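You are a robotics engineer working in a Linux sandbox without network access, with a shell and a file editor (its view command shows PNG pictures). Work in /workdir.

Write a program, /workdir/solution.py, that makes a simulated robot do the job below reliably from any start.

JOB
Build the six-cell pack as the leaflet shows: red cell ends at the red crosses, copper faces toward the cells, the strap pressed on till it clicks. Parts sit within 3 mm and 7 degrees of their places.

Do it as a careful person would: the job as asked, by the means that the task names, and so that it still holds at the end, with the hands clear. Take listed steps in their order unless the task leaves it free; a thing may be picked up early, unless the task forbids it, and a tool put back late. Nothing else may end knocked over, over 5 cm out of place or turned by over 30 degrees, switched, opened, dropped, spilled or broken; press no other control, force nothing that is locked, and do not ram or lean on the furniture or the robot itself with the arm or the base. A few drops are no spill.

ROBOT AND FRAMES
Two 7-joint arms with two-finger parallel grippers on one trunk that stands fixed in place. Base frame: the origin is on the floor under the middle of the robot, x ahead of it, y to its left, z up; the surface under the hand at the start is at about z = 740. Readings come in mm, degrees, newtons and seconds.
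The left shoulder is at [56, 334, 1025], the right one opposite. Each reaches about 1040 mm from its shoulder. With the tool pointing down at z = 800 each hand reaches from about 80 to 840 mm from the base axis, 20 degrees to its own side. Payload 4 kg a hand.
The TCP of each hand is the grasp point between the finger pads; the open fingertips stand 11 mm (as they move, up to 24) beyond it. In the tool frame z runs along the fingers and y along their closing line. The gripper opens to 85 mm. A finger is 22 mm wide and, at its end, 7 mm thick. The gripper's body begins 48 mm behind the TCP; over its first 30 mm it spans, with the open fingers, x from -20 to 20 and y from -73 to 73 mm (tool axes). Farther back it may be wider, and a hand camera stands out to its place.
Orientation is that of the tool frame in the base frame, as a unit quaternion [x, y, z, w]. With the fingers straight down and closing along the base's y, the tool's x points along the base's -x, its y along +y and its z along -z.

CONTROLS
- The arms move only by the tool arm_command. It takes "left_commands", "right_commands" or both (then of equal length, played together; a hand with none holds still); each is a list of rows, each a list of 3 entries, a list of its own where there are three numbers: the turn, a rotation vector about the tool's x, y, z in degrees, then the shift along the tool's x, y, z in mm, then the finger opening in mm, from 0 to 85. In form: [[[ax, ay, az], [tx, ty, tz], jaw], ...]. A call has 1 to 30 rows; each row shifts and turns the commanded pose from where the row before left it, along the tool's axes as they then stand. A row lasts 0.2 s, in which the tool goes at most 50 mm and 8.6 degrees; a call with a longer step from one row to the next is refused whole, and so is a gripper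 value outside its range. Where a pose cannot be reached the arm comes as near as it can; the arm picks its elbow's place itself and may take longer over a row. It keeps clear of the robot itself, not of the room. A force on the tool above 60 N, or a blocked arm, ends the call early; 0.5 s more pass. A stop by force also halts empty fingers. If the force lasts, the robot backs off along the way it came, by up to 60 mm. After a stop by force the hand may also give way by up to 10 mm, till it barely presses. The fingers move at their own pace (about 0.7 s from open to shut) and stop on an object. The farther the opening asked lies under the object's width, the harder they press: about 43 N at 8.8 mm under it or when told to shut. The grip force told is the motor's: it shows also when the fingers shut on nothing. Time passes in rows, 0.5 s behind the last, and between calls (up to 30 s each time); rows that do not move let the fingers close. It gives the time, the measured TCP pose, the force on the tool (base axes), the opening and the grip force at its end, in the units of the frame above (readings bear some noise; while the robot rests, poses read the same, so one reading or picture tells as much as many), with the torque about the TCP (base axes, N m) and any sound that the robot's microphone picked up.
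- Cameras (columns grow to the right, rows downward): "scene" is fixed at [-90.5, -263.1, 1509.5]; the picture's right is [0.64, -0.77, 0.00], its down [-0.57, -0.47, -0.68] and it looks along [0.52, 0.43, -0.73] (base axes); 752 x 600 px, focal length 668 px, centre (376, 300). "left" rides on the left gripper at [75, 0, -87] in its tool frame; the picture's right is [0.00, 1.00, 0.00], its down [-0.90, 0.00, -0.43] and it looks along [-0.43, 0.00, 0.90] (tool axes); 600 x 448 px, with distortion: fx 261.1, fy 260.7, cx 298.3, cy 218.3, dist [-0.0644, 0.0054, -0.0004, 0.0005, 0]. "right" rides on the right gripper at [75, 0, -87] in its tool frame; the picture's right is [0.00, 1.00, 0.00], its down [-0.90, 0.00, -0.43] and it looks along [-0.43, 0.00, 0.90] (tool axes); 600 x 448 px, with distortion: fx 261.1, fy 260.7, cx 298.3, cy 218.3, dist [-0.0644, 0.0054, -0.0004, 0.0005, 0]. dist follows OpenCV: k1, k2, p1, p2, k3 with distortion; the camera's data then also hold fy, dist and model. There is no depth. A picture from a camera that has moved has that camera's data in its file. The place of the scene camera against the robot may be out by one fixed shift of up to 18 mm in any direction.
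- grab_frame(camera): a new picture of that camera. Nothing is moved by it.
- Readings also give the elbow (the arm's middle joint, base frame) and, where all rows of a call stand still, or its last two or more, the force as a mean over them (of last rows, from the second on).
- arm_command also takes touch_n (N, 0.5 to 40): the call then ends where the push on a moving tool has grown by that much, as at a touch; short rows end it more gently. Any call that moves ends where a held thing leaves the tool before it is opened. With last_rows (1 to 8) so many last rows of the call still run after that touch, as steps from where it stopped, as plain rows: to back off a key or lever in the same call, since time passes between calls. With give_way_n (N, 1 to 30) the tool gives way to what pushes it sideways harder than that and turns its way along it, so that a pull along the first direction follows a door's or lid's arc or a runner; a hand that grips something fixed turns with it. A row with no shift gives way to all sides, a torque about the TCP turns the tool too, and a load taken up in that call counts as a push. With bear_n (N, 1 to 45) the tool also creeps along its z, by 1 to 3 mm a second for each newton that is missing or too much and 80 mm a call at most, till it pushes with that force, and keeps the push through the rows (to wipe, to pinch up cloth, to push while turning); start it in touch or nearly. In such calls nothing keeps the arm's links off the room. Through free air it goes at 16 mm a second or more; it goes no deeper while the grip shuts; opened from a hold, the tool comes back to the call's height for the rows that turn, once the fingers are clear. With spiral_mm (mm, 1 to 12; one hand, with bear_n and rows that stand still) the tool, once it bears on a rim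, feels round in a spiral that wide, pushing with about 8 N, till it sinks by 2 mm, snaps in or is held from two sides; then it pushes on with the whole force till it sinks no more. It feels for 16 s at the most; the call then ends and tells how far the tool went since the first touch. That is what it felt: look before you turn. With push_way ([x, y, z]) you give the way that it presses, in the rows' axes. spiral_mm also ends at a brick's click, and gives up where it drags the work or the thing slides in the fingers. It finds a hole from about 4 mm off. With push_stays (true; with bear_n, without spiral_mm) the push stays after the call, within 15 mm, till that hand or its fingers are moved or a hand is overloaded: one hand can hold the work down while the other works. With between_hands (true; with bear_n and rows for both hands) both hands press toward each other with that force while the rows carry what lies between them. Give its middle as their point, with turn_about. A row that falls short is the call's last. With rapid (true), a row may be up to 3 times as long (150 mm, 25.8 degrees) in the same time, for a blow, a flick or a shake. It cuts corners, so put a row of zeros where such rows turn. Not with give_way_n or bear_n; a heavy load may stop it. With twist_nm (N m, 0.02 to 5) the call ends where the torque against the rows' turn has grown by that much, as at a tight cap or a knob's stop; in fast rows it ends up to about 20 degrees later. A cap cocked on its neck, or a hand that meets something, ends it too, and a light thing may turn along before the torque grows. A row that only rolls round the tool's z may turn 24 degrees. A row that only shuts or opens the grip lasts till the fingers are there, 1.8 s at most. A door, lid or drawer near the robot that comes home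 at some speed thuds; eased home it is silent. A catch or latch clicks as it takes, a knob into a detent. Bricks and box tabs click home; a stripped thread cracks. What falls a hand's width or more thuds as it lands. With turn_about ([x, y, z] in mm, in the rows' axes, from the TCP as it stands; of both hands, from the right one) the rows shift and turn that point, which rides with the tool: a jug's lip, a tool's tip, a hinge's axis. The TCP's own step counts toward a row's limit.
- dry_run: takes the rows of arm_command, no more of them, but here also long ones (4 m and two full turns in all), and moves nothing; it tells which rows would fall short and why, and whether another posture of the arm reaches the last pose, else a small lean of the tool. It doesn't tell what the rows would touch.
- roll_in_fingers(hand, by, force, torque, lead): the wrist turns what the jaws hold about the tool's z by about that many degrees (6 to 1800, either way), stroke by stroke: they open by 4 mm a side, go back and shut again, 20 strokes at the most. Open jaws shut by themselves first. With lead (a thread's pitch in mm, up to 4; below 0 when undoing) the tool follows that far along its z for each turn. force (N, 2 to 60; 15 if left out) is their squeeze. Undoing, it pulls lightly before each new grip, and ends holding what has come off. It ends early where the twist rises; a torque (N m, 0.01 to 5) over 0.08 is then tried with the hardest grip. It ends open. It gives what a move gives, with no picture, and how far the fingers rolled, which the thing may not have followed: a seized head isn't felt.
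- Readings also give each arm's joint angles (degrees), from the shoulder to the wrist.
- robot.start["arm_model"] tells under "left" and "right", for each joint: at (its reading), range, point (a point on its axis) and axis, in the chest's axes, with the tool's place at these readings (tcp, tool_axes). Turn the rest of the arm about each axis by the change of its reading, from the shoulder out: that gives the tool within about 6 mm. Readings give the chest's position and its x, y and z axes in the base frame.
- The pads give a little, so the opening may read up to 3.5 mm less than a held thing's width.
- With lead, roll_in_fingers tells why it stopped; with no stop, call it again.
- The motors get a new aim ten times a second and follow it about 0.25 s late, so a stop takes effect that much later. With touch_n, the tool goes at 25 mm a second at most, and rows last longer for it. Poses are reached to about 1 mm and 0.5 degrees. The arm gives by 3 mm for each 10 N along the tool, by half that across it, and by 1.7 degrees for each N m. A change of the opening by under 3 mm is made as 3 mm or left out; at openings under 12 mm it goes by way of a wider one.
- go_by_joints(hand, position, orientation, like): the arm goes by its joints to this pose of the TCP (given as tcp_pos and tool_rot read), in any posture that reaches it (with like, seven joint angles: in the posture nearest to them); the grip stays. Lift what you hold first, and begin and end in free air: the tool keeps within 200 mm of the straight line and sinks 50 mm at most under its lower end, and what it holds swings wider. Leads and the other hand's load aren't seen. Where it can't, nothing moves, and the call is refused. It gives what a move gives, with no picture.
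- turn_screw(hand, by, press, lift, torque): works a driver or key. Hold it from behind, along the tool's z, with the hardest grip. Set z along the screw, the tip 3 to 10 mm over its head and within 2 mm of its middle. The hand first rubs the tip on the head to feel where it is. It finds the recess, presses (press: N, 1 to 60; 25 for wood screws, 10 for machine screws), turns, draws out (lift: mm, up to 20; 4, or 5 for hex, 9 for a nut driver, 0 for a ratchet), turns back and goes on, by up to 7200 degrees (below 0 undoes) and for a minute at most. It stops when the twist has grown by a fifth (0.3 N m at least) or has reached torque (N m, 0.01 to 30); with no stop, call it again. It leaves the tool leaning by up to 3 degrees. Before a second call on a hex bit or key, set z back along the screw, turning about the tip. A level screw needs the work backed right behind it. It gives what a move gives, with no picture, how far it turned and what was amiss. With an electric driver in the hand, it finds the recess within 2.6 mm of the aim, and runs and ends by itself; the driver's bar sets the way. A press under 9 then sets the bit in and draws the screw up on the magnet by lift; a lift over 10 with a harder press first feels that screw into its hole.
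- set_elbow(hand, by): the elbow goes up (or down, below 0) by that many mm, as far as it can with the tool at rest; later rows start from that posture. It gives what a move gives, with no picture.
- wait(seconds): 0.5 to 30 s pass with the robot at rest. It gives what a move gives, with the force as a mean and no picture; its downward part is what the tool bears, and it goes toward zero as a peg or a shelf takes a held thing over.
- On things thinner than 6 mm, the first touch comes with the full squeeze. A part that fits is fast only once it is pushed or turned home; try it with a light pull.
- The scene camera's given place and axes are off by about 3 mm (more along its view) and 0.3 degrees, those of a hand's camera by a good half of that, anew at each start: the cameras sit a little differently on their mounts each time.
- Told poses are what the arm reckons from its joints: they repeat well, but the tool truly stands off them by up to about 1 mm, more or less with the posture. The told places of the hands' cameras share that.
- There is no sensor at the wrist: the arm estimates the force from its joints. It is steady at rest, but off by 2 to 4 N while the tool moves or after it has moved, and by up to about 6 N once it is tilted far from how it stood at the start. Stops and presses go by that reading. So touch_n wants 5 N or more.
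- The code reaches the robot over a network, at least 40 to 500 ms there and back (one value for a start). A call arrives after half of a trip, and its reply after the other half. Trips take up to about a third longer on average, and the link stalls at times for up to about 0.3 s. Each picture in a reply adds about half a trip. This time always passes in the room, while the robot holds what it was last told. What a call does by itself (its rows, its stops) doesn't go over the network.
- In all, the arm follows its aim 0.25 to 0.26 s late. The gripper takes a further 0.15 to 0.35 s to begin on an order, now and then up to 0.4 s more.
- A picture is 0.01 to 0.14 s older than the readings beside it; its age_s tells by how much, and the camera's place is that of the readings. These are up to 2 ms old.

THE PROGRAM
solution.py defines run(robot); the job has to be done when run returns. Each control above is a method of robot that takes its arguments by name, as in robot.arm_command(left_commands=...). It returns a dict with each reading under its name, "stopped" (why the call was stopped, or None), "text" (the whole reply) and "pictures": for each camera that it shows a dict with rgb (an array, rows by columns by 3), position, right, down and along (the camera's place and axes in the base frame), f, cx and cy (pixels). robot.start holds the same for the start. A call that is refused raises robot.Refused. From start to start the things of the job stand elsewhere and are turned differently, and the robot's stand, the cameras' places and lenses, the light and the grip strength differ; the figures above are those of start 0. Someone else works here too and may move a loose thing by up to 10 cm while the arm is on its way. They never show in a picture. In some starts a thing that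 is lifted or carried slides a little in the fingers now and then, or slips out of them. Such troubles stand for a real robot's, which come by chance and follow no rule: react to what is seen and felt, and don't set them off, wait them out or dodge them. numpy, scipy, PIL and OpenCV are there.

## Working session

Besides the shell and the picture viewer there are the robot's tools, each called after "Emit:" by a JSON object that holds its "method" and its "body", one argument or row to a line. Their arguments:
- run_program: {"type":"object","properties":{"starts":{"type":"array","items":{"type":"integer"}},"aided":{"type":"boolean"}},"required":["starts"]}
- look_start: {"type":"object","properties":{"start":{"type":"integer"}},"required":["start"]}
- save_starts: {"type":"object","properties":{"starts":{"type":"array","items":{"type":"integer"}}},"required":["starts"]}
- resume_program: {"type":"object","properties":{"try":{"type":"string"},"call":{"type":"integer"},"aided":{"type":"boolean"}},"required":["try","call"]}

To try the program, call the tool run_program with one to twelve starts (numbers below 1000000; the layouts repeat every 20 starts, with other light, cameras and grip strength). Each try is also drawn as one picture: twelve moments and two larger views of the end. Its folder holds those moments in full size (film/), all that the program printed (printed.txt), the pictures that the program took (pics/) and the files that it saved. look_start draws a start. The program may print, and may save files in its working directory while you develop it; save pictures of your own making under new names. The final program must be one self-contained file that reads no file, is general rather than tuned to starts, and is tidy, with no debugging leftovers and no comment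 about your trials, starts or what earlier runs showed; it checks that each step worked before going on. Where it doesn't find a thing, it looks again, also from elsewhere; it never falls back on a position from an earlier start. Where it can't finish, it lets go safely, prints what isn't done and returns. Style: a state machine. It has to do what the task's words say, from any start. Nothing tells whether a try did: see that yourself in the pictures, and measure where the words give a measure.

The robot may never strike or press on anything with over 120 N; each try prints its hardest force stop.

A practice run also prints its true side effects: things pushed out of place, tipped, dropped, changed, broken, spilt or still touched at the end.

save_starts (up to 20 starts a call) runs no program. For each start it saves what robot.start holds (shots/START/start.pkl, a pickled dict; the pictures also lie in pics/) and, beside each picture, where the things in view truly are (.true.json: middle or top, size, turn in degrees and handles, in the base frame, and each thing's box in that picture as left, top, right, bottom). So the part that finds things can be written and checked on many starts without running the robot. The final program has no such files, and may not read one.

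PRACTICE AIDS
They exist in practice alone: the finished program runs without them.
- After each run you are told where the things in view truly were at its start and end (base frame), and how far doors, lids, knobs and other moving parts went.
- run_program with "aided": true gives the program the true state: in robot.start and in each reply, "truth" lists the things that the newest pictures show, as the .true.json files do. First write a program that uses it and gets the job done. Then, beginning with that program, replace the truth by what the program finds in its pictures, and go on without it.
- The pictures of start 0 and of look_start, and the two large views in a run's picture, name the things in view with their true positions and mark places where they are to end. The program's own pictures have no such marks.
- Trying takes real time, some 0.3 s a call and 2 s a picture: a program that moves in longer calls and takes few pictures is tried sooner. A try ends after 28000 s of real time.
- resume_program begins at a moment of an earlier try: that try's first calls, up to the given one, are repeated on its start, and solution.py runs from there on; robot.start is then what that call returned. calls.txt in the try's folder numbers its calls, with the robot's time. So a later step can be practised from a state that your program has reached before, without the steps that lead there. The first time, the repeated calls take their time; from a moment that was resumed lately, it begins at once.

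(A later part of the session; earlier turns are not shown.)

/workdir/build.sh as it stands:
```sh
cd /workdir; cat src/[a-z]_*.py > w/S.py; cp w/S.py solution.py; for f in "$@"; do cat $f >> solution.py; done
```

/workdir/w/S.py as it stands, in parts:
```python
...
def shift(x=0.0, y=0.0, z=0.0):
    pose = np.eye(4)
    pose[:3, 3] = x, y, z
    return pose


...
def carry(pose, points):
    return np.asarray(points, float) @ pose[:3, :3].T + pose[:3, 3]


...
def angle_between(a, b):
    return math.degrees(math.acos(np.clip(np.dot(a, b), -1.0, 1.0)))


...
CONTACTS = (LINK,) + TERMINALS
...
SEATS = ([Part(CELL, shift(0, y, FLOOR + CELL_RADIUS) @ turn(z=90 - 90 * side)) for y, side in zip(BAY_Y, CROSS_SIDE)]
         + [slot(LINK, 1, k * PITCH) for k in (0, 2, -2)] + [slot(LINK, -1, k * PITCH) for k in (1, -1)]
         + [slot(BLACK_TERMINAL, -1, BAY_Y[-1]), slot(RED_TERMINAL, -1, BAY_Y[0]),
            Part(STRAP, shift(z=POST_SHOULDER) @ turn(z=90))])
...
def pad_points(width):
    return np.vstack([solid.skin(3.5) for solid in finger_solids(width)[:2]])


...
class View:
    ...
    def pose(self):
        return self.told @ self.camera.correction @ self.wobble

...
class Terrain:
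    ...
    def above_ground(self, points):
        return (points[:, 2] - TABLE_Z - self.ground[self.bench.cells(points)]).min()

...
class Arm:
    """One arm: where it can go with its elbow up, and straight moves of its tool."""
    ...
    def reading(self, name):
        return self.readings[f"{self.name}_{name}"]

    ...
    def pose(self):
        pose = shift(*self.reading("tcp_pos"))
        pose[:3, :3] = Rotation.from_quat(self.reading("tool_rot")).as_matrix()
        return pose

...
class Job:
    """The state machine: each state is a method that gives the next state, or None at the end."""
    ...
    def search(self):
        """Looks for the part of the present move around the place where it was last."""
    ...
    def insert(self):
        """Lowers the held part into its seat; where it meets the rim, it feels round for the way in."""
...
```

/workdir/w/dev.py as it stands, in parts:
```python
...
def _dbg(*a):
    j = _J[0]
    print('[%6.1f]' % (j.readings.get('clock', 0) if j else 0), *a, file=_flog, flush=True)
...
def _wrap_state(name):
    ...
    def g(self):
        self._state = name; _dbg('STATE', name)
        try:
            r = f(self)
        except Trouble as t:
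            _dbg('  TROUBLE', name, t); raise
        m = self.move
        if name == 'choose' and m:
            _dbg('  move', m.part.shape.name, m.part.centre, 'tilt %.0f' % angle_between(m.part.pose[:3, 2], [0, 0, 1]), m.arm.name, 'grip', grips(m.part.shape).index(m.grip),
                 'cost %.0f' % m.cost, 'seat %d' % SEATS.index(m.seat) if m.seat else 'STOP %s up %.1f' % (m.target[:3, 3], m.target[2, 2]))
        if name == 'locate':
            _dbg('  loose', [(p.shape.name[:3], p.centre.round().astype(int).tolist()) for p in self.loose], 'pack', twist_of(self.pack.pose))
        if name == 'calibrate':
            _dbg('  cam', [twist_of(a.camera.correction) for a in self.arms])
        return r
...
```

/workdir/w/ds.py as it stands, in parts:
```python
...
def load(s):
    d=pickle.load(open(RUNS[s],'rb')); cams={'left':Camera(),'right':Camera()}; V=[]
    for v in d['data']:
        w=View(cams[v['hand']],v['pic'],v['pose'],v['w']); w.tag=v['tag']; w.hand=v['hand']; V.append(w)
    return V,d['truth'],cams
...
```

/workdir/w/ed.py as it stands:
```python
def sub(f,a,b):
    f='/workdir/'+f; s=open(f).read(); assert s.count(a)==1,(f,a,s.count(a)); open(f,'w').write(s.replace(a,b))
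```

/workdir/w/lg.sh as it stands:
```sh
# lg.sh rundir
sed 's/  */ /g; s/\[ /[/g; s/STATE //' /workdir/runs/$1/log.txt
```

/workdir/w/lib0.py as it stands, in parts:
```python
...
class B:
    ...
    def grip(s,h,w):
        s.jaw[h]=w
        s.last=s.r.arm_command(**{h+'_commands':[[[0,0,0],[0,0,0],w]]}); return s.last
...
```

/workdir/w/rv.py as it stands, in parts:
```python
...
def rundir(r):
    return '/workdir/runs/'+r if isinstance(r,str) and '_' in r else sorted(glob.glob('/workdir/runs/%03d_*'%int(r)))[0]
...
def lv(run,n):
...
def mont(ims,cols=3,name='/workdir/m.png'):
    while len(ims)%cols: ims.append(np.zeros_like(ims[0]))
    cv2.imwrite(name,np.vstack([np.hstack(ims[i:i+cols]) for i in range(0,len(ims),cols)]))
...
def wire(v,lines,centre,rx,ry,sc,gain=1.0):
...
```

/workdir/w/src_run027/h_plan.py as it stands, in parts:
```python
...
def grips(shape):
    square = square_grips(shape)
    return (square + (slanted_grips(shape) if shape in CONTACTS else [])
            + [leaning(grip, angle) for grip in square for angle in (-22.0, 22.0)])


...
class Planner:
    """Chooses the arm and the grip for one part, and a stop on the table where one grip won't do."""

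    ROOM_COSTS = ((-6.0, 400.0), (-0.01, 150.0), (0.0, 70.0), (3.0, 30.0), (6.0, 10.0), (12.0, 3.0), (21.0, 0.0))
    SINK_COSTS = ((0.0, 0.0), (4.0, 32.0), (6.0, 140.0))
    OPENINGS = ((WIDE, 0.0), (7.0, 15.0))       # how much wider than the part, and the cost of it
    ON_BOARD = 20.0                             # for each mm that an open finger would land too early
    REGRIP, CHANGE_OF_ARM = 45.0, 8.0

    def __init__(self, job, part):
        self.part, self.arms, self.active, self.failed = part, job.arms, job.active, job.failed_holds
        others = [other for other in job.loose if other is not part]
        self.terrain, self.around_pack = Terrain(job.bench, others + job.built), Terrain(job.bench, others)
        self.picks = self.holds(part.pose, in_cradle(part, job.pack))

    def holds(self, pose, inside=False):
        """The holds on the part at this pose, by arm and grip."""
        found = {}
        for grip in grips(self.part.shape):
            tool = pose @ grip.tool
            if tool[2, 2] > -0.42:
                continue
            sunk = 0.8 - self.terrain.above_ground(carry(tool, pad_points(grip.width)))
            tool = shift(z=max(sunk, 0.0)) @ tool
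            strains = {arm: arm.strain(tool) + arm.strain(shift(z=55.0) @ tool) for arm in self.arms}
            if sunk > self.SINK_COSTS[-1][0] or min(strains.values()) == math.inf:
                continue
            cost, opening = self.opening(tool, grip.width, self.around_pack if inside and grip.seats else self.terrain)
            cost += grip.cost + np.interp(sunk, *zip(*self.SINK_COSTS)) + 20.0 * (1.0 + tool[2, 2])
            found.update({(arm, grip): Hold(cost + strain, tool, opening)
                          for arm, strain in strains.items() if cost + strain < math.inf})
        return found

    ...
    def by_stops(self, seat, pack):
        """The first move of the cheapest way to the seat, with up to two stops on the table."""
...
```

Emit:
{"method": "run_program", "body": {
  "starts": [901,962,954,974,996,973,900,950],
  "aided": true
}}

```text
start 901: the program ran to its end; ended at 1213 s after 714 calls; force stops 0; side effects: none; picture: runs/034_start901/film.png
truly, at the start (base frame, mm): green cell middle [384.0, 116.0, 759.0], turned -90.0 degrees; green cell middle [384.0, 70.0, 759.0], turned -90.0 degrees; green cell middle [384.0, 24.0, 759.0], turned -90.0 degrees; green cell middle [384.0, -22.0, 759.0], turned -90.0 degrees; green cell middle [383.0, -68.0, 759.0], turned -90.0 degrees; green cell middle [383.0, -111.0, 759.0], turned -90.0 degrees; cell link middle [334.0, 221.0, 758.0], turned -66.0 degrees; cell link middle [295.0, 148.0, 758.0], turned -148.0 degrees; cell link middle [508.0, 214.0, 766.0], turned 47.0 degrees; cell link middle [495.0, 158.0, 766.0], turned 171.0 degrees; cell link middle [341.0, -231.0, 758.0], turned -50.0 degrees; red terminal middle [505.0, -242.0, 759.0], turned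 4.0 degrees; black terminal middle [584.0, -102.0, 759.0], turned -20.0 degrees; cell strap middle [325.0, -10.0, 749.0], turned -90.0 degrees; terminal board middle [462.0, -205.0, 746.0], turned -90.0 degrees; aerial tube middle [486.0, 289.0, 797.0], turned -90.0 degrees
truly, at the end (base frame, mm): green cell middle [520.0, 1.0, 756.0], turned 90.0 degrees; green cell middle [520.0, 55.0, 756.0], turned 89.0 degrees; green cell middle [520.0, 28.0, 756.0], turned -92.0 degrees; green cell middle [519.0, -26.0, 756.0], turned -90.0 degrees; green cell middle [519.0, -53.0, 756.0], turned 89.0 degrees; green cell middle [519.0, -79.0, 756.0], turned -91.0 degrees; cell link middle [547.0, -66.0, 763.0], turned 89.0 degrees; cell link middle [492.0, -39.0, 763.0], turned -90.0 degrees; cell link middle [548.0, 41.0, 763.0], turned 90.0 degrees; cell link middle [547.0, -13.0, 763.0], turned 89.0 degrees; cell link middle [492.0, 15.0, 763.0], turned -90.0 degrees; red terminal middle [493.0, 54.0, 764.0], turned -90.0 degrees; black terminal middle [491.0, -79.0, 764.0], turned -91.0 degrees; cell strap middle [520.0, -12.0, 778.0], turned -90.0 degrees; white lamp lens middle [428.0, -546.0, 746.0], turned -90.0 degrees; white lamp lens middle [358.0, -551.0, 746.0], turned -90.0 degrees
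1 of 14: cell seated
2 of 14: cell seated
3 of 14: cell seated
4 of 14: cell seated
5 of 14: cell seated
6 of 14: cell seated
7 of 14: link seated
8 of 14: link seated
aim: the part left the fingers
9 of 14: link seated
10 of 14: link seated
aim: the part left the fingers
11 of 14: link seated
12 of 14: black terminal seated
aim: the part left the fingers
13 of 14: red terminal seated
14 of 14: strap seated
the pack is built
[1213.3 c99] end pictures 104 troubles 3 steps 130

start 962: the program ran to its end; ended at 988 s after 628 calls; force stops 0; side effects: none; picture: runs/034_start962/film.png
truly, at the start (base frame, mm): green cell middle [401.0, 93.0, 759.0], turned -92.0 degrees; green cell middle [399.0, 47.0, 759.0], turned -92.0 degrees; green cell middle [398.0, 1.0, 759.0], turned -92.0 degrees; green cell middle [396.0, -45.0, 759.0], turned -92.0 degrees; green cell middle [395.0, -91.0, 759.0], turned -92.0 degrees; green cell middle [393.0, -133.0, 759.0], turned -92.0 degrees; cell link middle [293.0, 175.0, 758.0], turned -9.0 degrees; cell link middle [479.0, 135.0, 758.0], turned -175.0 degrees; cell link middle [369.0, 209.0, 758.0], turned -82.0 degrees; cell link middle [569.0, 123.0, 745.0], turned -145.0 degrees; cell link middle [488.0, -277.0, 758.0], turned -33.0 degrees; red terminal middle [575.0, -38.0, 759.0], turned 31.0 degrees; black terminal middle [251.0, -6.0, 759.0], turned -38.0 degrees; cell strap middle [326.0, -22.0, 749.0], turned 94.0 degrees; tall blue damper stay middle [550.0, 291.0, 774.0], turned -90.0 degrees; short red damper stay middle [550.0, 347.0, 767.0], turned -90.0 degrees
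truly, at the end (base frame, mm): green cell middle [515.0, 56.0, 756.0], turned 89.0 degrees; green cell middle [515.0, 1.0, 756.0], turned 90.0 degrees; green cell middle [515.0, 28.0, 756.0], turned -91.0 degrees; green cell middle [515.0, -25.0, 756.0], turned -92.0 degrees; green cell middle [515.0, -52.0, 756.0], turned 90.0 degrees; green cell middle [515.0, -78.0, 756.0], turned -90.0 degrees; cell link middle [488.0, 15.0, 763.0], turned -91.0 degrees; cell link middle [543.0, 42.0, 763.0], turned 90.0 degrees; cell link middle [542.0, -65.0, 763.0], turned 90.0 degrees; cell link middle [487.0, -39.0, 763.0], turned -90.0 degrees; cell link middle [543.0, -12.0, 763.0], turned 90.0 degrees; red terminal middle [488.0, 55.0, 764.0], turned -91.0 degrees; black terminal middle [487.0, -79.0, 764.0], turned -91.0 degrees; cell strap middle [515.0, -12.0, 778.0], turned 90.0 degrees; white lamp lens middle [428.0, -546.0, 746.0], turned -90.0 degrees; white lamp lens middle [358.0, -551.0, 746.0], turned -90.0 degrees
1 of 14: cell seated
2 of 14: cell seated
3 of 14: cell seated
4 of 14: cell seated
5 of 14: cell seated
6 of 14: cell seated
7 of 14: link seated
8 of 14: link seated
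9 of 14: link seated
10 of 14: link seated
11 of 14: link seated
12 of 14: black terminal seated
13 of 14: red terminal seated
14 of 14: strap seated
the pack is built
[ 987.8 c89] end pictures 92 troubles 0 steps 116

start 954: the program ran to its end; ended at 995 s after 704 calls; force stops 0; side effects: none; picture: runs/034_start954/film.png
truly, at the start (base frame, mm): green cell middle [455.0, 153.0, 759.0], turned -90.0 degrees; green cell middle [455.0, 107.0, 759.0], turned -90.0 degrees; green cell middle [455.0, 61.0, 759.0], turned -90.0 degrees; green cell middle [455.0, 15.0, 759.0], turned -90.0 degrees; green cell middle [455.0, -31.0, 759.0], turned -90.0 degrees; green cell middle [455.0, -73.0, 759.0], turned -90.0 degrees; cell link middle [304.0, 59.0, 758.0], turned 21.0 degrees; cell link middle [458.0, 219.0, 758.0], turned -116.0 degrees; cell link middle [654.0, 265.0, 766.0], turned 71.0 degrees; cell link middle [508.0, 205.0, 758.0], turned -91.0 degrees; cell link middle [322.0, -151.0, 758.0], turned 169.0 degrees; red terminal middle [377.0, -130.0, 759.0], turned -45.0 degrees; black terminal middle [452.0, -165.0, 767.0], turned 27.0 degrees; cell strap middle [383.0, 61.0, 749.0], turned -98.0 degrees; terminal board middle [507.0, -145.0, 746.0], turned -86.0 degrees; body post middle [488.0, 339.0, 778.0], turned -90.0 degrees
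truly, at the end (base frame, mm): green cell middle [565.0, -30.0, 756.0], turned 90.0 degrees; green cell middle [565.0, 78.0, 756.0], turned -90.0 degrees; green cell middle [565.0, 105.0, 756.0], turned 90.0 degrees; green cell middle [565.0, 51.0, 756.0], turned 91.0 degrees; green cell middle [565.0, 25.0, 756.0], turned -90.0 degrees; green cell middle [565.0, -2.0, 756.0], turned 90.0 degrees; cell link middle [537.0, 11.0, 763.0], turned -90.0 degrees; cell link middle [592.0, 92.0, 763.0], turned 90.0 degrees; cell link middle [537.0, 65.0, 763.0], turned -90.0 degrees; cell link middle [593.0, 38.0, 763.0], turned 90.0 degrees; cell link middle [592.0, -16.0, 763.0], turned 90.0 degrees; red terminal middle [537.0, 105.0, 764.0], turned -90.0 degrees; black terminal middle [537.0, -30.0, 764.0], turned -90.0 degrees; cell strap middle [565.0, 38.0, 778.0], turned -90.0 degrees; pack strap middle [388.0, 553.0, 749.0], turned -90.0 degrees; white lamp lens middle [408.0, -501.0, 746.0], turned -90.0 degrees
1 of 14: cell seated
2 of 14: cell seated
3 of 14: cell seated
4 of 14: cell seated
aim: the part left the fingers
aim: the part left the fingers
5 of 14: cell seated
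6 of 14: cell seated
7 of 14: link seated
8 of 14: link seated
9 of 14: link seated
10 of 14: link seated
11 of 14: link seated
12 of 14: black terminal seated
13 of 14: red terminal seated
14 of 14: strap seated
the pack is built
[ 995.3 c98] end pictures 102 troubles 2 steps 128

start 974: the program ran to its end; ended at 849 s after 576 calls; force stops 0; side effects: none; picture: runs/034_start974/film.png
truly, at the start (base frame, mm): green cell middle [455.0, 153.0, 759.0], turned -90.0 degrees; green cell middle [455.0, 107.0, 759.0], turned -90.0 degrees; green cell middle [455.0, 61.0, 759.0], turned -90.0 degrees; green cell middle [455.0, 15.0, 759.0], turned -90.0 degrees; green cell middle [455.0, -31.0, 759.0], turned -90.0 degrees; green cell middle [455.0, -73.0, 759.0], turned -90.0 degrees; cell link middle [304.0, 59.0, 758.0], turned 21.0 degrees; cell link middle [458.0, 219.0, 758.0], turned -116.0 degrees; cell link middle [654.0, 265.0, 766.0], turned 71.0 degrees; cell link middle [508.0, 205.0, 758.0], turned -91.0 degrees; cell link middle [322.0, -151.0, 758.0], turned 169.0 degrees; red terminal middle [377.0, -130.0, 759.0], turned -45.0 degrees; black terminal middle [452.0, -165.0, 767.0], turned 27.0 degrees; cell strap middle [383.0, 61.0, 749.0], turned -98.0 degrees; terminal board middle [507.0, -145.0, 746.0], turned -86.0 degrees; body post middle [488.0, 339.0, 778.0], turned -90.0 degrees
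truly, at the end (base frame, mm): green cell middle [569.0, -30.0, 756.0], turned -89.0 degrees; green cell middle [568.0, 52.0, 756.0], turned 91.0 degrees; green cell middle [567.0, 78.0, 756.0], turned -89.0 degrees; green cell middle [566.0, 105.0, 756.0], turned 90.0 degrees; green cell middle [568.0, 25.0, 756.0], turned -89.0 degrees; green cell middle [568.0, -2.0, 756.0], turned 90.0 degrees; cell link middle [596.0, -15.0, 763.0], turned 91.0 degrees; cell link middle [594.0, 92.0, 763.0], turned 91.0 degrees; cell link middle [541.0, 11.0, 763.0], turned -89.0 degrees; cell link middle [595.0, 38.0, 763.0], turned 91.0 degrees; cell link middle [540.0, 64.0, 763.0], turned -88.0 degrees; red terminal middle [538.0, 105.0, 764.0], turned -89.0 degrees; black terminal middle [542.0, -30.0, 764.0], turned -89.0 degrees; cell strap middle [568.0, 38.0, 778.0], turned -89.0 degrees; white lamp lens middle [408.0, -501.0, 746.0], turned -90.0 degrees; white lamp lens middle [478.0, -496.0, 746.0], turned -90.0 degrees
1 of 14: cell seated
2 of 14: cell seated
3 of 14: cell seated
4 of 14: cell seated
5 of 14: cell seated
6 of 14: cell seated
7 of 14: link seated
8 of 14: link seated
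9 of 14: link seated
10 of 14: link seated
11 of 14: link seated
12 of 14: black terminal seated
13 of 14: red terminal seated
14 of 14: strap seated
the pack is built
[ 848.5 c86] end pictures 86 troubles 0 steps 108

start 996: the program ran to its end; ended at 868 s after 625 calls; force stops 0; side effects: none; picture: runs/034_start996/film.png
truly, at the start (base frame, mm): green cell middle [453.0, 157.0, 759.0], turned -84.0 degrees; green cell middle [458.0, 111.0, 759.0], turned -84.0 degrees; green cell middle [463.0, 65.0, 759.0], turned -84.0 degrees; green cell middle [468.0, 20.0, 759.0], turned -84.0 degrees; green cell middle [473.0, -26.0, 759.0], turned -84.0 degrees; green cell middle [478.0, -68.0, 759.0], turned -84.0 degrees; cell link middle [583.0, 282.0, 758.0], turned 178.0 degrees; cell link middle [496.0, 284.0, 747.0], turned -42.0 degrees; cell link middle [300.0, 142.0, 758.0], turned 110.0 degrees; cell link middle [392.0, 196.0, 758.0], turned 71.0 degrees; cell link middle [372.0, -183.0, 758.0], turned 171.0 degrees; red terminal middle [584.0, -202.0, 759.0], turned 59.0 degrees; black terminal middle [320.0, 35.0, 759.0], turned -74.0 degrees; cell strap middle [390.0, -21.0, 749.0], turned -90.0 degrees; body post middle [488.0, 399.0, 778.0], turned -90.0 degrees; body post middle [488.0, 339.0, 778.0], turned -90.0 degrees
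truly, at the end (base frame, mm): green cell middle [565.0, -28.0, 756.0], turned -90.0 degrees; green cell middle [565.0, 107.0, 756.0], turned 90.0 degrees; green cell middle [565.0, 80.0, 756.0], turned -89.0 degrees; green cell middle [565.0, 53.0, 756.0], turned 90.0 degrees; green cell middle [565.0, 26.0, 756.0], turned -90.0 degrees; green cell middle [565.0, -1.0, 756.0], turned 91.0 degrees; cell link middle [593.0, 39.0, 763.0], turned 90.0 degrees; cell link middle [537.0, 12.0, 763.0], turned -90.0 degrees; cell link middle [538.0, 66.0, 763.0], turned -90.0 degrees; cell link middle [592.0, -14.0, 763.0], turned 90.0 degrees; cell link middle [593.0, 93.0, 763.0], turned 90.0 degrees; red terminal middle [537.0, 107.0, 764.0], turned -90.0 degrees; black terminal middle [537.0, -28.0, 764.0], turned -90.0 degrees; cell strap middle [565.0, 39.0, 778.0], turned -90.0 degrees; white lamp lens middle [408.0, -501.0, 746.0], turned -90.0 degrees; white lamp lens middle [478.0, -496.0, 746.0], turned -90.0 degrees
1 of 14: cell seated
2 of 14: cell seated
3 of 14: cell seated
4 of 14: cell seated
5 of 14: cell seated
6 of 14: cell seated
7 of 14: link seated
8 of 14: link seated
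9 of 14: link seated
10 of 14: link seated
11 of 14: link seated
12 of 14: black terminal seated
13 of 14: red terminal seated
14 of 14: strap seated
the pack is built
[ 867.7 c84] end pictures 92 troubles 0 steps 116

start 973: the program ran to its end; ended at 981 s after 662 calls; force stops 0; side effects: none; picture: runs/034_start973/film.png
truly, at the start (base frame, mm): green cell middle [397.0, 99.0, 759.0], turned -92.0 degrees; green cell middle [395.0, 53.0, 759.0], turned -92.0 degrees; green cell middle [393.0, 7.0, 759.0], turned -92.0 degrees; green cell middle [391.0, -39.0, 759.0], turned -92.0 degrees; green cell middle [389.0, -85.0, 759.0], turned -92.0 degrees; green cell middle [387.0, -127.0, 759.0], turned -92.0 degrees; cell link middle [465.0, 134.0, 758.0], turned 152.0 degrees; cell link middle [327.0, 192.0, 758.0], turned 68.0 degrees; cell link middle [623.0, 235.0, 758.0], turned 166.0 degrees; cell link middle [543.0, 128.0, 747.0], turned 132.0 degrees; cell link middle [329.0, -243.0, 758.0], turned -122.0 degrees; red terminal middle [537.0, -296.0, 759.0], turned -148.0 degrees; black terminal middle [264.0, -168.0, 759.0], turned 95.0 degrees; cell strap middle [263.0, 5.0, 749.0], turned -97.0 degrees; terminal board middle [462.0, -205.0, 746.0], turned -90.0 degrees; tall blue damper stay middle [550.0, 291.0, 774.0], turned -90.0 degrees
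truly, at the end (base frame, mm): green cell middle [515.0, 4.0, 756.0], turned 91.0 degrees; green cell middle [515.0, 58.0, 756.0], turned 90.0 degrees; green cell middle [515.0, 31.0, 756.0], turned -90.0 degrees; green cell middle [515.0, -22.0, 756.0], turned -90.0 degrees; green cell middle [515.0, -50.0, 756.0], turned 90.0 degrees; green cell middle [516.0, -76.0, 756.0], turned -90.0 degrees; cell link middle [543.0, -9.0, 763.0], turned 91.0 degrees; cell link middle [543.0, -63.0, 763.0], turned 90.0 degrees; cell link middle [542.0, 45.0, 763.0], turned 90.0 degrees; cell link middle [488.0, -36.0, 763.0], turned -90.0 degrees; cell link middle [488.0, 17.0, 763.0], turned -90.0 degrees; red terminal middle [487.0, 57.0, 764.0], turned -90.0 degrees; black terminal middle [488.0, -76.0, 764.0], turned -90.0 degrees; cell strap middle [515.0, -9.0, 778.0], turned -90.0 degrees; white lamp lens middle [428.0, -546.0, 746.0], turned -90.0 degrees; white lamp lens middle [358.0, -551.0, 746.0], turned -90.0 degrees
1 of 14: cell seated
2 of 14: cell seated
3 of 14: cell seated
4 of 14: cell seated
5 of 14: cell seated
6 of 14: cell seated
7 of 14: link seated
8 of 14: link seated
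9 of 14: link seated
10 of 14: link seated
11 of 14: link seated
12 of 14: black terminal seated
13 of 14: red terminal seated
14 of 14: strap seated
the pack is built
[ 980.9 c97] end pictures 95 troubles 0 steps 120

start 900: the program ran to its end; ended at 1463 s after 805 calls; force stops 0; side effects: none; picture: runs/034_start900/film.png
truly, at the start (base frame, mm): green cell middle [420.0, 109.0, 759.0], turned -90.0 degrees; green cell middle [420.0, 63.0, 759.0], turned -90.0 degrees; green cell middle [419.0, 17.0, 759.0], turned -90.0 degrees; green cell middle [419.0, -29.0, 759.0], turned -90.0 degrees; green cell middle [419.0, -75.0, 759.0], turned -90.0 degrees; green cell middle [419.0, -117.0, 759.0], turned -90.0 degrees; cell link middle [292.0, 211.0, 758.0], turned -133.0 degrees; cell link middle [504.0, 136.0, 745.0], turned 37.0 degrees; cell link middle [280.0, 93.0, 758.0], turned 68.0 degrees; cell link middle [649.0, 251.0, 758.0], turned 158.0 degrees; cell link middle [267.0, -73.0, 758.0], turned 144.0 degrees; red terminal middle [274.0, -199.0, 759.0], turned 94.0 degrees; black terminal middle [235.0, 105.0, 759.0], turned 70.0 degrees; cell strap middle [340.0, 1.0, 749.0], turned -81.0 degrees; leaflet middle [728.0, 595.0, 873.0], turned -90.0 degrees; short red damper stay middle [550.0, 347.0, 767.0], turned -90.0 degrees
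truly, at the end (base frame, mm): green cell middle [514.0, 26.0, 756.0], turned -90.0 degrees; green cell middle [514.0, 53.0, 756.0], turned 90.0 degrees; green cell middle [514.0, -1.0, 756.0], turned 90.0 degrees; green cell middle [514.0, -27.0, 756.0], turned -90.0 degrees; green cell middle [514.0, -54.0, 756.0], turned 90.0 degrees; green cell middle [514.0, -81.0, 756.0], turned -90.0 degrees; cell link middle [542.0, -68.0, 763.0], turned 90.0 degrees; cell link middle [486.0, -41.0, 763.0], turned -90.0 degrees; cell link middle [487.0, 13.0, 763.0], turned -90.0 degrees; cell link middle [542.0, -14.0, 763.0], turned 90.0 degrees; cell link middle [541.0, 40.0, 763.0], turned 91.0 degrees; red terminal middle [486.0, 53.0, 764.0], turned -90.0 degrees; black terminal middle [486.0, -81.0, 764.0], turned -90.0 degrees; cell strap middle [514.0, -14.0, 778.0], turned -90.0 degrees; white lamp lens middle [428.0, -546.0, 746.0], turned -90.0 degrees; white lamp lens middle [358.0, -551.0, 746.0], turned -90.0 degrees
1 of 14: cell seated
2 of 14: cell seated
3 of 14: cell seated
4 of 14: cell seated
5 of 14: cell seated
6 of 14: cell seated
7 of 14: link seated
8 of 14: link seated
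9 of 14: link seated
10 of 14: link seated
grasp: the fingers missed the link
grasp: the fingers missed the link
11 of 14: link seated
aim: the part left the fingers
12 of 14: black terminal seated
13 of 14: red terminal seated
14 of 14: strap seated
the pack is built
[1462.5 c116] end pictures 117 troubles 3 steps 144

start 950: the program ran to its end; ended at 1075 s after 625 calls; force stops 0; side effects: none; picture: runs/034_start950/film.png
truly, at the start (base frame, mm): green cell middle [442.0, 50.0, 759.0], turned -92.0 degrees; green cell middle [441.0, 4.0, 759.0], turned -92.0 degrees; green cell middle [439.0, -42.0, 759.0], turned -92.0 degrees; green cell middle [437.0, -88.0, 759.0], turned -92.0 degrees; green cell middle [435.0, -134.0, 759.0], turned -92.0 degrees; green cell middle [433.0, -176.0, 759.0], turned -92.0 degrees; cell link middle [297.0, -197.0, 758.0], turned 179.0 degrees; cell link middle [313.0, -60.0, 758.0], turned -106.0 degrees; cell link middle [453.0, 156.0, 766.0], turned -169.0 degrees; cell link middle [572.0, 176.0, 747.0], turned -54.0 degrees; cell link middle [326.0, -237.0, 758.0], turned -31.0 degrees; red terminal middle [489.0, -327.0, 759.0], turned 109.0 degrees; black terminal middle [561.0, -193.0, 759.0], turned 115.0 degrees; cell strap middle [368.0, -35.0, 749.0], turned -89.0 degrees; terminal board middle [512.0, -255.0, 746.0], turned -90.0 degrees; link board middle [510.0, 126.0, 746.0], turned -96.0 degrees
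truly, at the end (base frame, mm): cell link middle [539.0, -87.0, 763.0], turned -90.0 degrees; cell strap middle [567.0, -60.0, 778.0], turned -90.0 degrees; yellow lamp lens middle [408.0, -529.0, 746.0], turned -90.0 degrees; white lamp lens middle [408.0, -601.0, 746.0], turned -90.0 degrees; white lamp lens middle [478.0, -596.0, 746.0], turned -90.0 degrees; yellow lamp lens middle [478.0, -524.0, 746.0], turned -90.0 degrees; reflector middle [408.0, -457.0, 746.0], turned -90.0 degrees; reflector middle [478.0, -452.0, 746.0], turned -90.0 degrees; lamp pod middle [565.0, -560.0, 755.0], turned -90.0 degrees; reflector middle [408.0, -385.0, 746.0], turned -90.0 degrees; reflector middle [478.0, -380.0, 746.0], turned -90.0 degrees; leaflet middle [749.0, -560.0, 873.0], turned -90.0 degrees; terminal board middle [512.0, -255.0, 746.0], turned -90.0 degrees
1 of 14: cell seated
2 of 14: cell seated
3 of 14: cell seated
4 of 14: cell seated
5 of 14: cell seated
6 of 14: cell seated
7 of 14: link seated
8 of 14: link seated
9 of 14: link seated
10 of 14: link seated
11 of 14: link seated
12 of 14: black terminal seated
13 of 14: red terminal seated
14 of 14: strap seated
the pack is built
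[1075.2 c89] end pictures 92 troubles 0 steps 116
```

```bash
cd /workdir/w; python - <<'E'
from rv import *
ims=[]
for run in ('034_start954','034_start950'):
    fs=sorted(glob.glob(rundir(run)+'/v*.pkl')); ns=[int(f[-7:-4]) for f in fs if pickle.load(open(f,'rb'))['state']=='inspect']
    for n in (ns[-2],len(fs)):
        v=lv(run,n); ims.append(wire(v,[],v.pack.centre,130,90,2))
im=cv2.imread(sorted(glob.glob('/workdir/runs/034_start950/film/*'))[-1]); print(sorted(glob.glob('/workdir/runs/034_start950/film/*'))[-3:])
f=cv2.imread('/workdir/runs/034_start950/film.png')[600:1000,60:580]
ims.insert(2,np.zeros_like(ims[0])); ims.append(cv2.resize(f,ims[0].shape[1::-1]))
mont(ims,3)
E
bash lg.sh 034_start900 | grep -B22 -A8 "TROUBLE grasp" | cut -c1-170 | head -75
```

```text
['/workdir/runs/034_start950/film/09_852s.png', '/workdir/runs/034_start950/film/10_948s.png', '/workdir/runs/034_start950/film/11_1075s.png']
[801.9] held link True first 0.87 20 best 0.87 of 1 at [542.3 16.4 803.1] dtool [-0. 0. 1.5] [0. 0. -0.]
[801.9] fit cradle 1 0.96 305 at [513. -11. 759.] d [0.2 -0.1 -0. ] [-0. -0. 0.2]
[801.9] sense 1.31
[804.6] insert
[804.6] stopped: touch [] w 19.9 F [0.9, 0.7, 1.2]
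[811.8] feel off [0.1 0.2 3.2] Fz 1 w 19.9
[811.8] release
[818.6] verify
[822.0] view 71 right [485. 16. 857.] yaw -0 q 19 48 118
[822.0] truth cradle 513 -11 759 y-90 t0; l link 486 16 763 y-90 t0;
[822.0] fit cradle 1 0.92 154 at [513.2 -10.9 758.8] d [0.2 0.1 -0.2] [0. 0. 0.]
[822.0] sits 9 True 0.90 43 fill 0.98 sense 0.43 off [0.1 0.1 -0. 0.2 0.1 0.4]
[822.0] choose
[822.0] move link [503.87 135.85 747.35] tilt 92 right grip 40 cost 103 STOP [517. -311. 740.] up 1.0
[822.0] examine
[830.6] view 72 right [432. 114. 853.] yaw -53 q 64 59 46
[830.6] truth l link 504 136 745 y37 t95;
[835.1] view 73 right [509. 128. 828.] yaw -53 q 59 68 55
[835.1] truth cradle 513 -11 759 y-90 t0; l link 504 136 745 y37 t95;
[835.1] settle link 0.88 sense 1.99 at [503.9 136.2 746.1] d [0.1 0.4 -1.3] [-4.6 0.8 0.1] tilt 95.3
[835.1] grasp
[842.3] feel off [-0.1 -0.1 0.1] Fz 0 w 65.2
[848.1] TROUBLE grasp the fingers missed the link
[848.1] recover
[853.7] search
[859.5] view 74 right [494. 50. 910.] yaw 0 q 24 48 121
[859.5] truth cradle 513 -11 759 y-90 t0;
[864.3] view 75 right [453. 204. 909.] yaw 30 q 43 61 144
[864.3] truth
[869.1] view 76 right [434. 137. 910.] yaw 0 q 36 50 112
[869.1] truth
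[869.1] fit cradle 3 0.91 443 at [513.1 -11.6 758.9] d [-0.1 -0.7 0.1] [0. -0. -0.]
[869.1] sits 10 False 0.00 0 fill 9.00 sense 9.00 off [0.2 0.2 -0. -0. 0. -0.1]
[869.1] find link [('0.88', [514, 123, 748])]
[869.1] choose
[869.1] move link [513.81 122.84 747.96] tilt 93 right grip 40 cost 111 STOP [517. -311. 740.] up 1.0
[869.1] examine
[880.5] view 77 right [441. 106. 853.] yaw -56 q 62 63 51
[880.5] truth l link 514 123 745 y33 t95;
[885.0] view 78 right [519. 116. 829.] yaw -56 q 58 73 61
[885.0] truth cradle 513 -11 759 y-90 t0; l link 514 123 745 y33 t95;
[885.0] settle link 0.85 sense 2.00 at [514.1 123.7 746. ] d [0.3 0.9 -2. ] [-2.1 -2.1 -0.2] tilt 96.1
[885.0] grasp
[892.1] feel off [0.8 0.8 2.5] Fz 5 w 65.2
[898.0] TROUBLE grasp the fingers missed the link
[898.0] recover
[903.7] search
[909.5] view 79 right [504. 38. 911.] yaw -0 q 23 48 123
[909.5] truth cradle 513 -13 759 y-90 t0;
[914.3] view 80 right [463. 192. 910.] yaw 30 q 41 60 145
[914.3] truth
[919.2] view 81 right [444. 123. 910.] yaw 0 q 34 50 114
[919.2] truth
```

View /workdir/m.png

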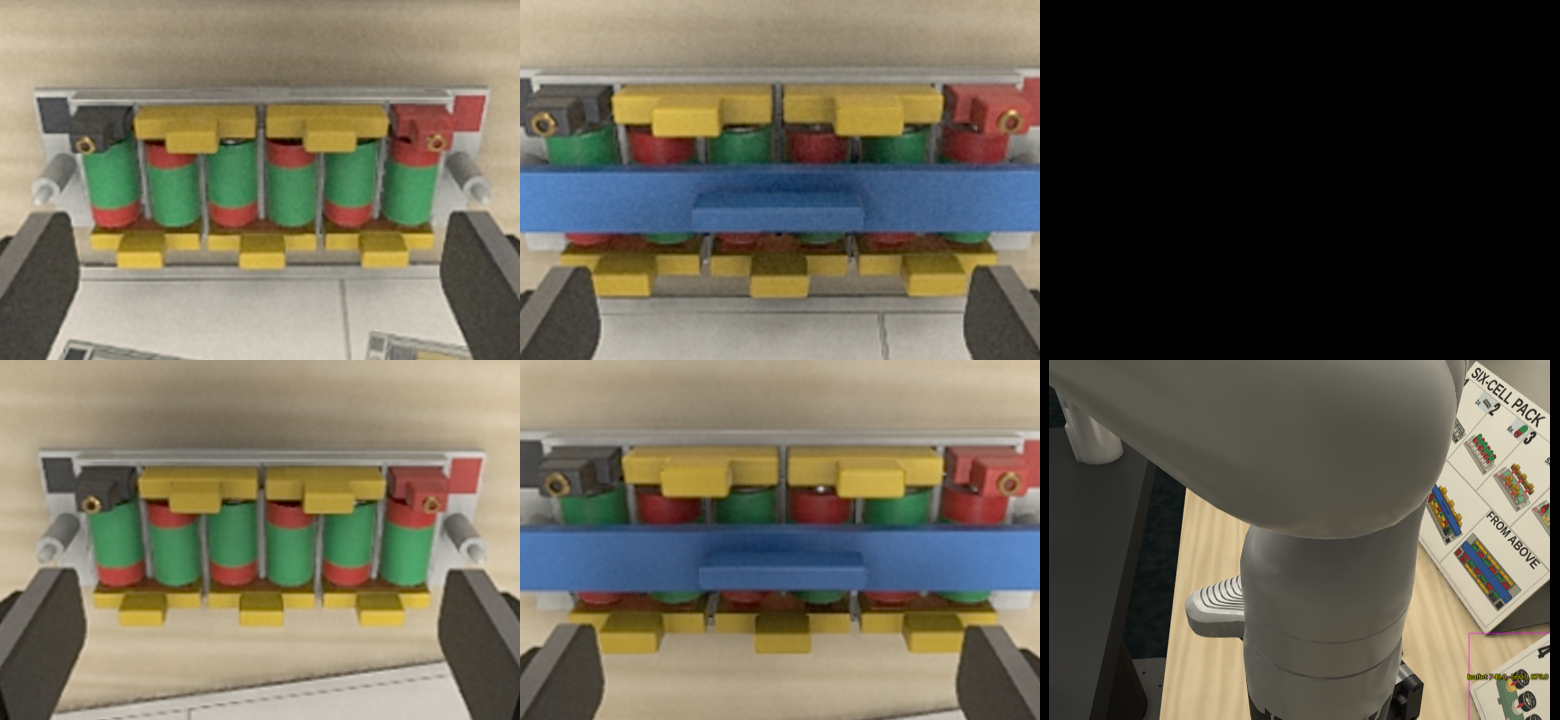

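```bash
cd /workdir/w; bash lg.sh 034_start900 | awk '/919.2/,/ verify/' | grep -v "view\|truth$" | cut -c1-150 | head -50; python - <<'E'
import glob,re,collections
C=collections.defaultdict(lambda:[0,0,[]])
for f in sorted(glob.glob('/workdir/runs/0[123]*_*/log.txt')):
    if int(f.split('/')[3][:3])<17: continue
    key=None
    for l in open(f):
        m=re.search(r'move (\D+?) \[.*tilt (\d+) (\w+) grip (\d+)',l)
        if m: key=[m.group(1),int(m.group(4)),0]
        m=re.search(r'settle .* tilt ([\d.]+)',l)
        if m and key: key[2]=5*round(float(m.group(1))/5) if 80<float(m.group(1))<100 else 0 if float(m.group(1))<10 else 45
        if 'STATE grasp' in l: C[tuple(key)][0]+=1
        if 'TROUBLE grasp' in l and 'left the' not in l: C[tuple(key)][1]+=1; C[tuple(key)][2].append(f.split('/')[3][:3]+'/'+f.split('start')[1][:-8]+l.split()[-3][0])
for k,v in sorted(C.items()):
    if v[1] or k[2]: print(k,v)
E
```

```text
[919.2] fit cradle 3 0.88 505 at [512.4 -13.7 758.9] d [-0.7 -2.1 -0. ] [-0. -0. 0.4]
[919.2] sits 10 False 0.00 0 fill 9.00 sense 9.00 off [0. 0. 0. 0. -0. -0.]
[919.2] find link [('0.84', [527, 107, 748])]
[919.2] choose
[919.2] move link [527.05 107.02 748.3 ] tilt 96 left grip 18 cost 133 STOP [255.59 -125.9 748.24] up -0.1
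[919.2] examine
[938.3] truth l link 528 107 745 y0 t96;
[942.5] truth cradle 513 -13 759 y-90 t0; l link 528 107 745 y0 t96;
[942.5] settle link 0.87 sense 1.36 at [527.5 107.9 746.9] d [0.5 0.9 -1.4] [-1.3 -0.5 -0.1] tilt 97.3
[942.5] choose
[942.5] move link [527.52 107.94 746.89] tilt 97 left grip 41 cost 134 STOP [255.59 -125.9 748.24] up -0.1
[942.5] examine
[962.4] truth l link 528 107 745 y0 t96;
[966.8] truth cradle 513 -13 759 y-90 t0; l link 528 107 745 y0 t96;
[966.8] settle link 0.93 sense 0.96 at [527.3 107.9 748. ] d [-0.2 -0. 1.1] [5.1 -0.3 0. ] tilt 92.2
[966.8] grasp
[973.8] feel off [-0.9 -0.5 -0.1] Fz -2 w 64.8
[979.2] set_down
[985.9] truth l link 270 -119 779 y-60 t100;
[985.9] held link True first 0.93 70 best 0.93 of 1 at [270. -117.7 780.2] dtool [-0.1 0.1 1.3] [0. -0.2 -0.3]
[988.4] stopped: touch [] w 49.6 F [-2.0, -1.2, 0.9]
[992.7] feel off [0.1 -0.2 8.8] Fz 0 w 49.6
[999.4] choose
[999.4] move link [271. -117. 745.37] tilt 96 left grip 40 cost 68 STOP [517. -311. 740.] up 1.0
[999.4] examine
[1013.8] truth l link 272 -117 745 y-60 t96;
[1018.2] truth l link 272 -117 745 y-60 t96;
[1018.2] settle link 0.96 sense 2.06 at [271.4 -117.1 745.2] d [0.4 -0.1 -0.2] [-1. 1.1 0.7] tilt 97.4
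[1018.2] grasp
[1025.1] feel off [-0.2 0.1 -0.2] Fz -1 w 65.2
[1030.5] set_down
[1042.9] truth l link 518 -311 794 y-179 t2;
[1042.9] held link True first 0.98 49 best 0.98 of 1 at [516.7 -310.9 794.2] dtool [-0.1 0.3 -0.9] [0. 0.5 -0.2]
[1045.3] stopped: touch [] w 49.6 F [-0.5, -2.3, -0.6]
[1050.1] feel off [0.3 -0.6 7.1] Fz -1 w 49.6
[1056.5] choose
[1056.5] move link [517. -312. 758.] tilt 0 right grip 1 cost 8 seat 10
[1056.5] examine
[1068.2] truth l link 518 -312 758 y-179 t0;
[1072.6] truth l link 518 -312 758 y-179 t0;
[1072.6] settle link 0.99 sense 0.61 at [517.7 -311.9 757.8] d [0.7 0.1 -0.2] [-0.4 -0.1 0.7] tilt 0.4
[1072.6] grasp
[1080.0] feel off [-0.1 -0.4 -0.2] Fz 2 w 35.5
[1084.8] aim
[1092.3] truth cradle 513 -13 759 y-90 t0; l link 542 -40 805 y-90 t0;
[1092.3] held link True first 0.83 20 best 0.83 of 1 at [541.9 -40.6 804.8] dtool [-0.1 0.1 -0.1] [0. 0. -0.]
[1092.3] fit cradle 1 0.91 302 at [512.2 -13.1 759.1] d [-0.2 0.6 0.2] [-0. -0. -0.2]
[1092.3] sense 1.36
[1095.2] insert
[1095.2] stopped: touch [] w 19.9 F [0.9, 0.1, 2.0]
('black terminal', 10, 95) [2, 1, ['026/145t']]
('black terminal', 12, 100) [2, 0, []]
('black terminal', 22, 95) [1, 0, []]
('black terminal', 26, 0) [1, 1, ['026/145d']]
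('black terminal', 32, 95) [2, 0, []]
('cell', 0, 0) [291, 5, ['025/133d', '025/133d', '025/133d', '025/133d', '026/145d']]
('cell', 0, 45) [1, 0, []]
('link', 0, 45) [2, 0, []]
('link', 1, 45) [1, 0, []]
('link', 2, 45) [1, 0, []]
('link', 4, 80) [1, 0, []]
('link', 7, 90) [2, 0, []]
('link', 8, 45) [1, 0, []]
('link', 10, 95) [1, 0, []]
('link', 12, 45) [1, 0, []]
('link', 14, 95) [1, 0, []]
('link', 15, 90) [1, 0, []]
('link', 16, 90) [2, 0, []]
('link', 16, 95) [6, 2, ['017/43m', '017/47m']]
('link', 16, 100) [3, 2, ['017/58d', '017/58d']]
('link', 17, 95) [1, 0, []]
('link', 17, 100) [1, 0, []]
('link', 18, 45) [1, 0, []]
('link', 18, 90) [1, 0, []]
('link', 18, 95) [3, 0, []]
('link', 19, 95) [1, 0, []]
('link', 20, 45) [1, 0, []]
('link', 20, 95) [1, 0, []]
('link', 20, 100) [6, 0, []]
('link', 21, 100) [3, 0, []]
('link', 22, 90) [2, 0, []]
('link', 22, 95) [3, 0, []]
('link', 27, 90) [2, 0, []]
('link', 28, 45) [1, 1, ['026/145m']]
('link', 30, 95) [6, 1, ['022/60m']]
('link', 30, 100) [1, 0, []]
('link', 33, 90) [7, 2, ['026/145m', '026/145m']]
('link', 40, 85) [1, 0, []]
('link', 40, 90) [1, 0, []]
('link', 40, 95) [17, 2, ['034/900m', '034/900m']]
('link', 40, 100) [1, 1, ['024/126m']]
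('link', 41, 90) [1, 0, []]
('link', 85, 100) [1, 0, []]
('strap', 0, 0) [42, 2, ['024/124m', '024/129m']]
```

```bash
cd /workdir/w; for r in 024_start124 024_start129 024_start126 022_start60; do echo == $r; bash lg.sh $r | grep -B9 -A16 "TROUBLE grasp" | grep -v "view\|truth$\|\] recover\|\] search\|sits\|fit cradle\|\] choose\|\] examine" | cut -c1-150 | head -16; done
```

```text
== 024_start124
[724.8] move strap [290.18 30.2 750.45] tilt 0 left grip 0 cost 11 seat 13
[733.9] truth strap 290 30 749 y-102 t0;
[736.5] truth cradle 513 39 759 y-90 t0; strap 290 30 749 y-102 t0;
[736.5] settle strap 1.00 sense 0.00 at [290.9 30.1 751.1] d [0.7 -0.1 0.6] [-0. -0. -0.] tilt 0.1
[736.5] grasp
[741.2] feel off [-0.2 -0.1 0.3] Fz 2 w 67.1
[745.6] TROUBLE grasp the fingers missed the strap
[758.8] find strap [('0.98', [344, -29, 751])]
[758.8] move strap [344.5 -28.74 750.93] tilt 0 left grip 0 cost 1 seat 13
[762.4] truth cradle 513 39 759 y-90 t0; strap 344 -28 749 y-102 t0;
[765.1] truth strap 344 -28 749 y-102 t0;
== 024_start129
[567.5] truth l link 672 257 758 y77 t0;
[570.2] truth l link 672 257 758 y77 t0;
[570.2] settle link 0.97 sense 0.24 at [672.8 256.8 758.1] d [0.3 0.4 -1.2] [-0.2 0.2 0.1] tilt 0.7
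[570.2] grasp
[575.5] feel off [0.3 -0.4 -0. ] Fz 1 w 24.0
[578.0] stopped: stopped in row 4 (left hand): the held thing left the tool; the commanded pose is now the measured one [] w 0.0 F [-0.4, -0.3, 0.3]
[579.5] TROUBLE grasp the part left the fingers
[596.1] find link [('0.96', [673, 256, 759])]
[596.1] move link [672.76 256.43 758.62] tilt 1 left grip 2 cost 90 STOP [271.87 -164.5 740. ] up 1.0
[601.5] truth l link 673 257 758 y77 t0;
[604.2] truth l link 673 257 758 y77 t0;
--
[790.1] move strap [325.1 -10.14 751.1 ] tilt 0 right grip 0 cost 5 seat 13
[799.7] truth cradle 516 -10 759 y-90 t0; strap 325 -10 749 y-90 t0;
[802.4] truth cradle 516 -10 759 y-90 t0; strap 326 57 749 y-90 t0;
[802.4] settle strap 0.72 sense 0.00 at [325.2 -9.9 751.2] d [0.1 0.2 0.1] [0. -0. 0.] tilt 0.0
== 024_start126
[560.1] move link [587.07 213.08 749.4 ] tilt 99 left grip 40 cost 83 STOP [388.5 -146.13 740. ] up 1.0
[571.8] truth l link 588 213 747 y129 t99;
[574.6] truth l link 588 213 747 y129 t99;
[574.6] settle link 0.92 sense 2.17 at [586.5 213. 748.1] d [-0.6 -0.1 -1.3] [0.9 0.5 0.2] tilt 99.6
[574.6] grasp
[580.3] feel off [-0.5 -0.1 0.5] Fz -0 w 57.3
[584.3] TROUBLE grasp the fingers missed the link
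[593.0] truth cradle 615 39 759 y-90 t0;
[599.2] find link [('0.88', [524, 207, 748])]
[599.2] move link [524.3 206.51 747.91] tilt 99 left grip 40 cost 65 STOP [388.5 -146.13 740. ] up 1.0
[608.5] truth l link 526 206 745 y129 t96;
== 022_start60
[828.0] move link [503.76 134.9 746.98] tilt 94 right grip 30 cost 129 STOP [517. -311. 740.] up 1.0
[836.2] truth l link 504 136 745 y37 t95;
[839.3] truth cradle 513 -11 759 y-90 t0; l link 504 136 745 y37 t95;
[839.3] settle link 0.88 sense 1.99 at [503.7 136.1 745.7] d [-0. 1.2 -1.3] [-3. -0.1 -0.5] tilt 96.7
[839.3] grasp
[844.7] feel off [0.2 0.4 -0.2] Fz 0 w 65.1
[849.5] TROUBLE grasp the fingers missed the link
[859.2] truth cradle 513 -11 759 y-90 t0;
[866.1] find link [('0.85', [514, 122, 748])]
[866.1] move link [513.58 121.94 748.28] tilt 92 right grip 30 cost 102 STOP [517. -311. 740.] up 1.0
[876.1] truth l link 514 123 745 y33 t95;
```

```bash
cd /workdir/w; python - <<'E'
from ed import sub
sub('src/h_plan.py','''            sunk = 0.8 - self.terrain.above_ground(carry(tool, pad_points(grip.width)))
            tool = shift(z=max(sunk, 0.0)) @ tool
''','''            sunk = self.SKIM - self.terrain.above_ground(carry(tool, pad_points(grip.width)))
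            tool = shift(z=sunk if sunk > -3.0 else 0.0) @ tool
''')
sub('src/h_plan.py','''    REGRIP, CHANGE_OF_ARM = 45.0, 8.0
''','''    SKIM = 0.0                                  # the height of shut fingertips that come near the ground
    REGRIP, CHANGE_OF_ARM = 45.0, 8.0
''')
E
cat > x6.py <<'E'

_ch = Job.choose
def _ch2(self):
    self._state = 'choose'
    lying = [p for p in self.loose if p.shape in CONTACTS and p.pose[2, 2] < 0.7]
    if not lying: return None
    part = lying[0]; seat = next(s for s in SEATS if s.shape is part.shape)
    m = self.move = Planner(self, part).by_stops(seat, self.pack)
    _dbg('  move', m.part.shape.name, m.part.centre, 'tilt %.0f' % angle_between(m.part.pose[:3, 2], [0, 0, 1]), m.arm.name, 'grip', grips(m.part.shape).index(m.grip), 'cost %.0f' % m.cost)
    return self.examine
_ch2.__name__ = 'choose'
Job.choose = _ch2
Job.report = lambda self: None
_sj = Arm.set_jaw
def _sj2(self, width):
    _sj(self, width); _dbg('    jaw', width, self.width, self.reading('force'), self.pose[:3, 3])
Arm.set_jaw = _sj2
E
cd ..; bash build.sh w/dev.py w/x6.py
```

```text
(no output)
```

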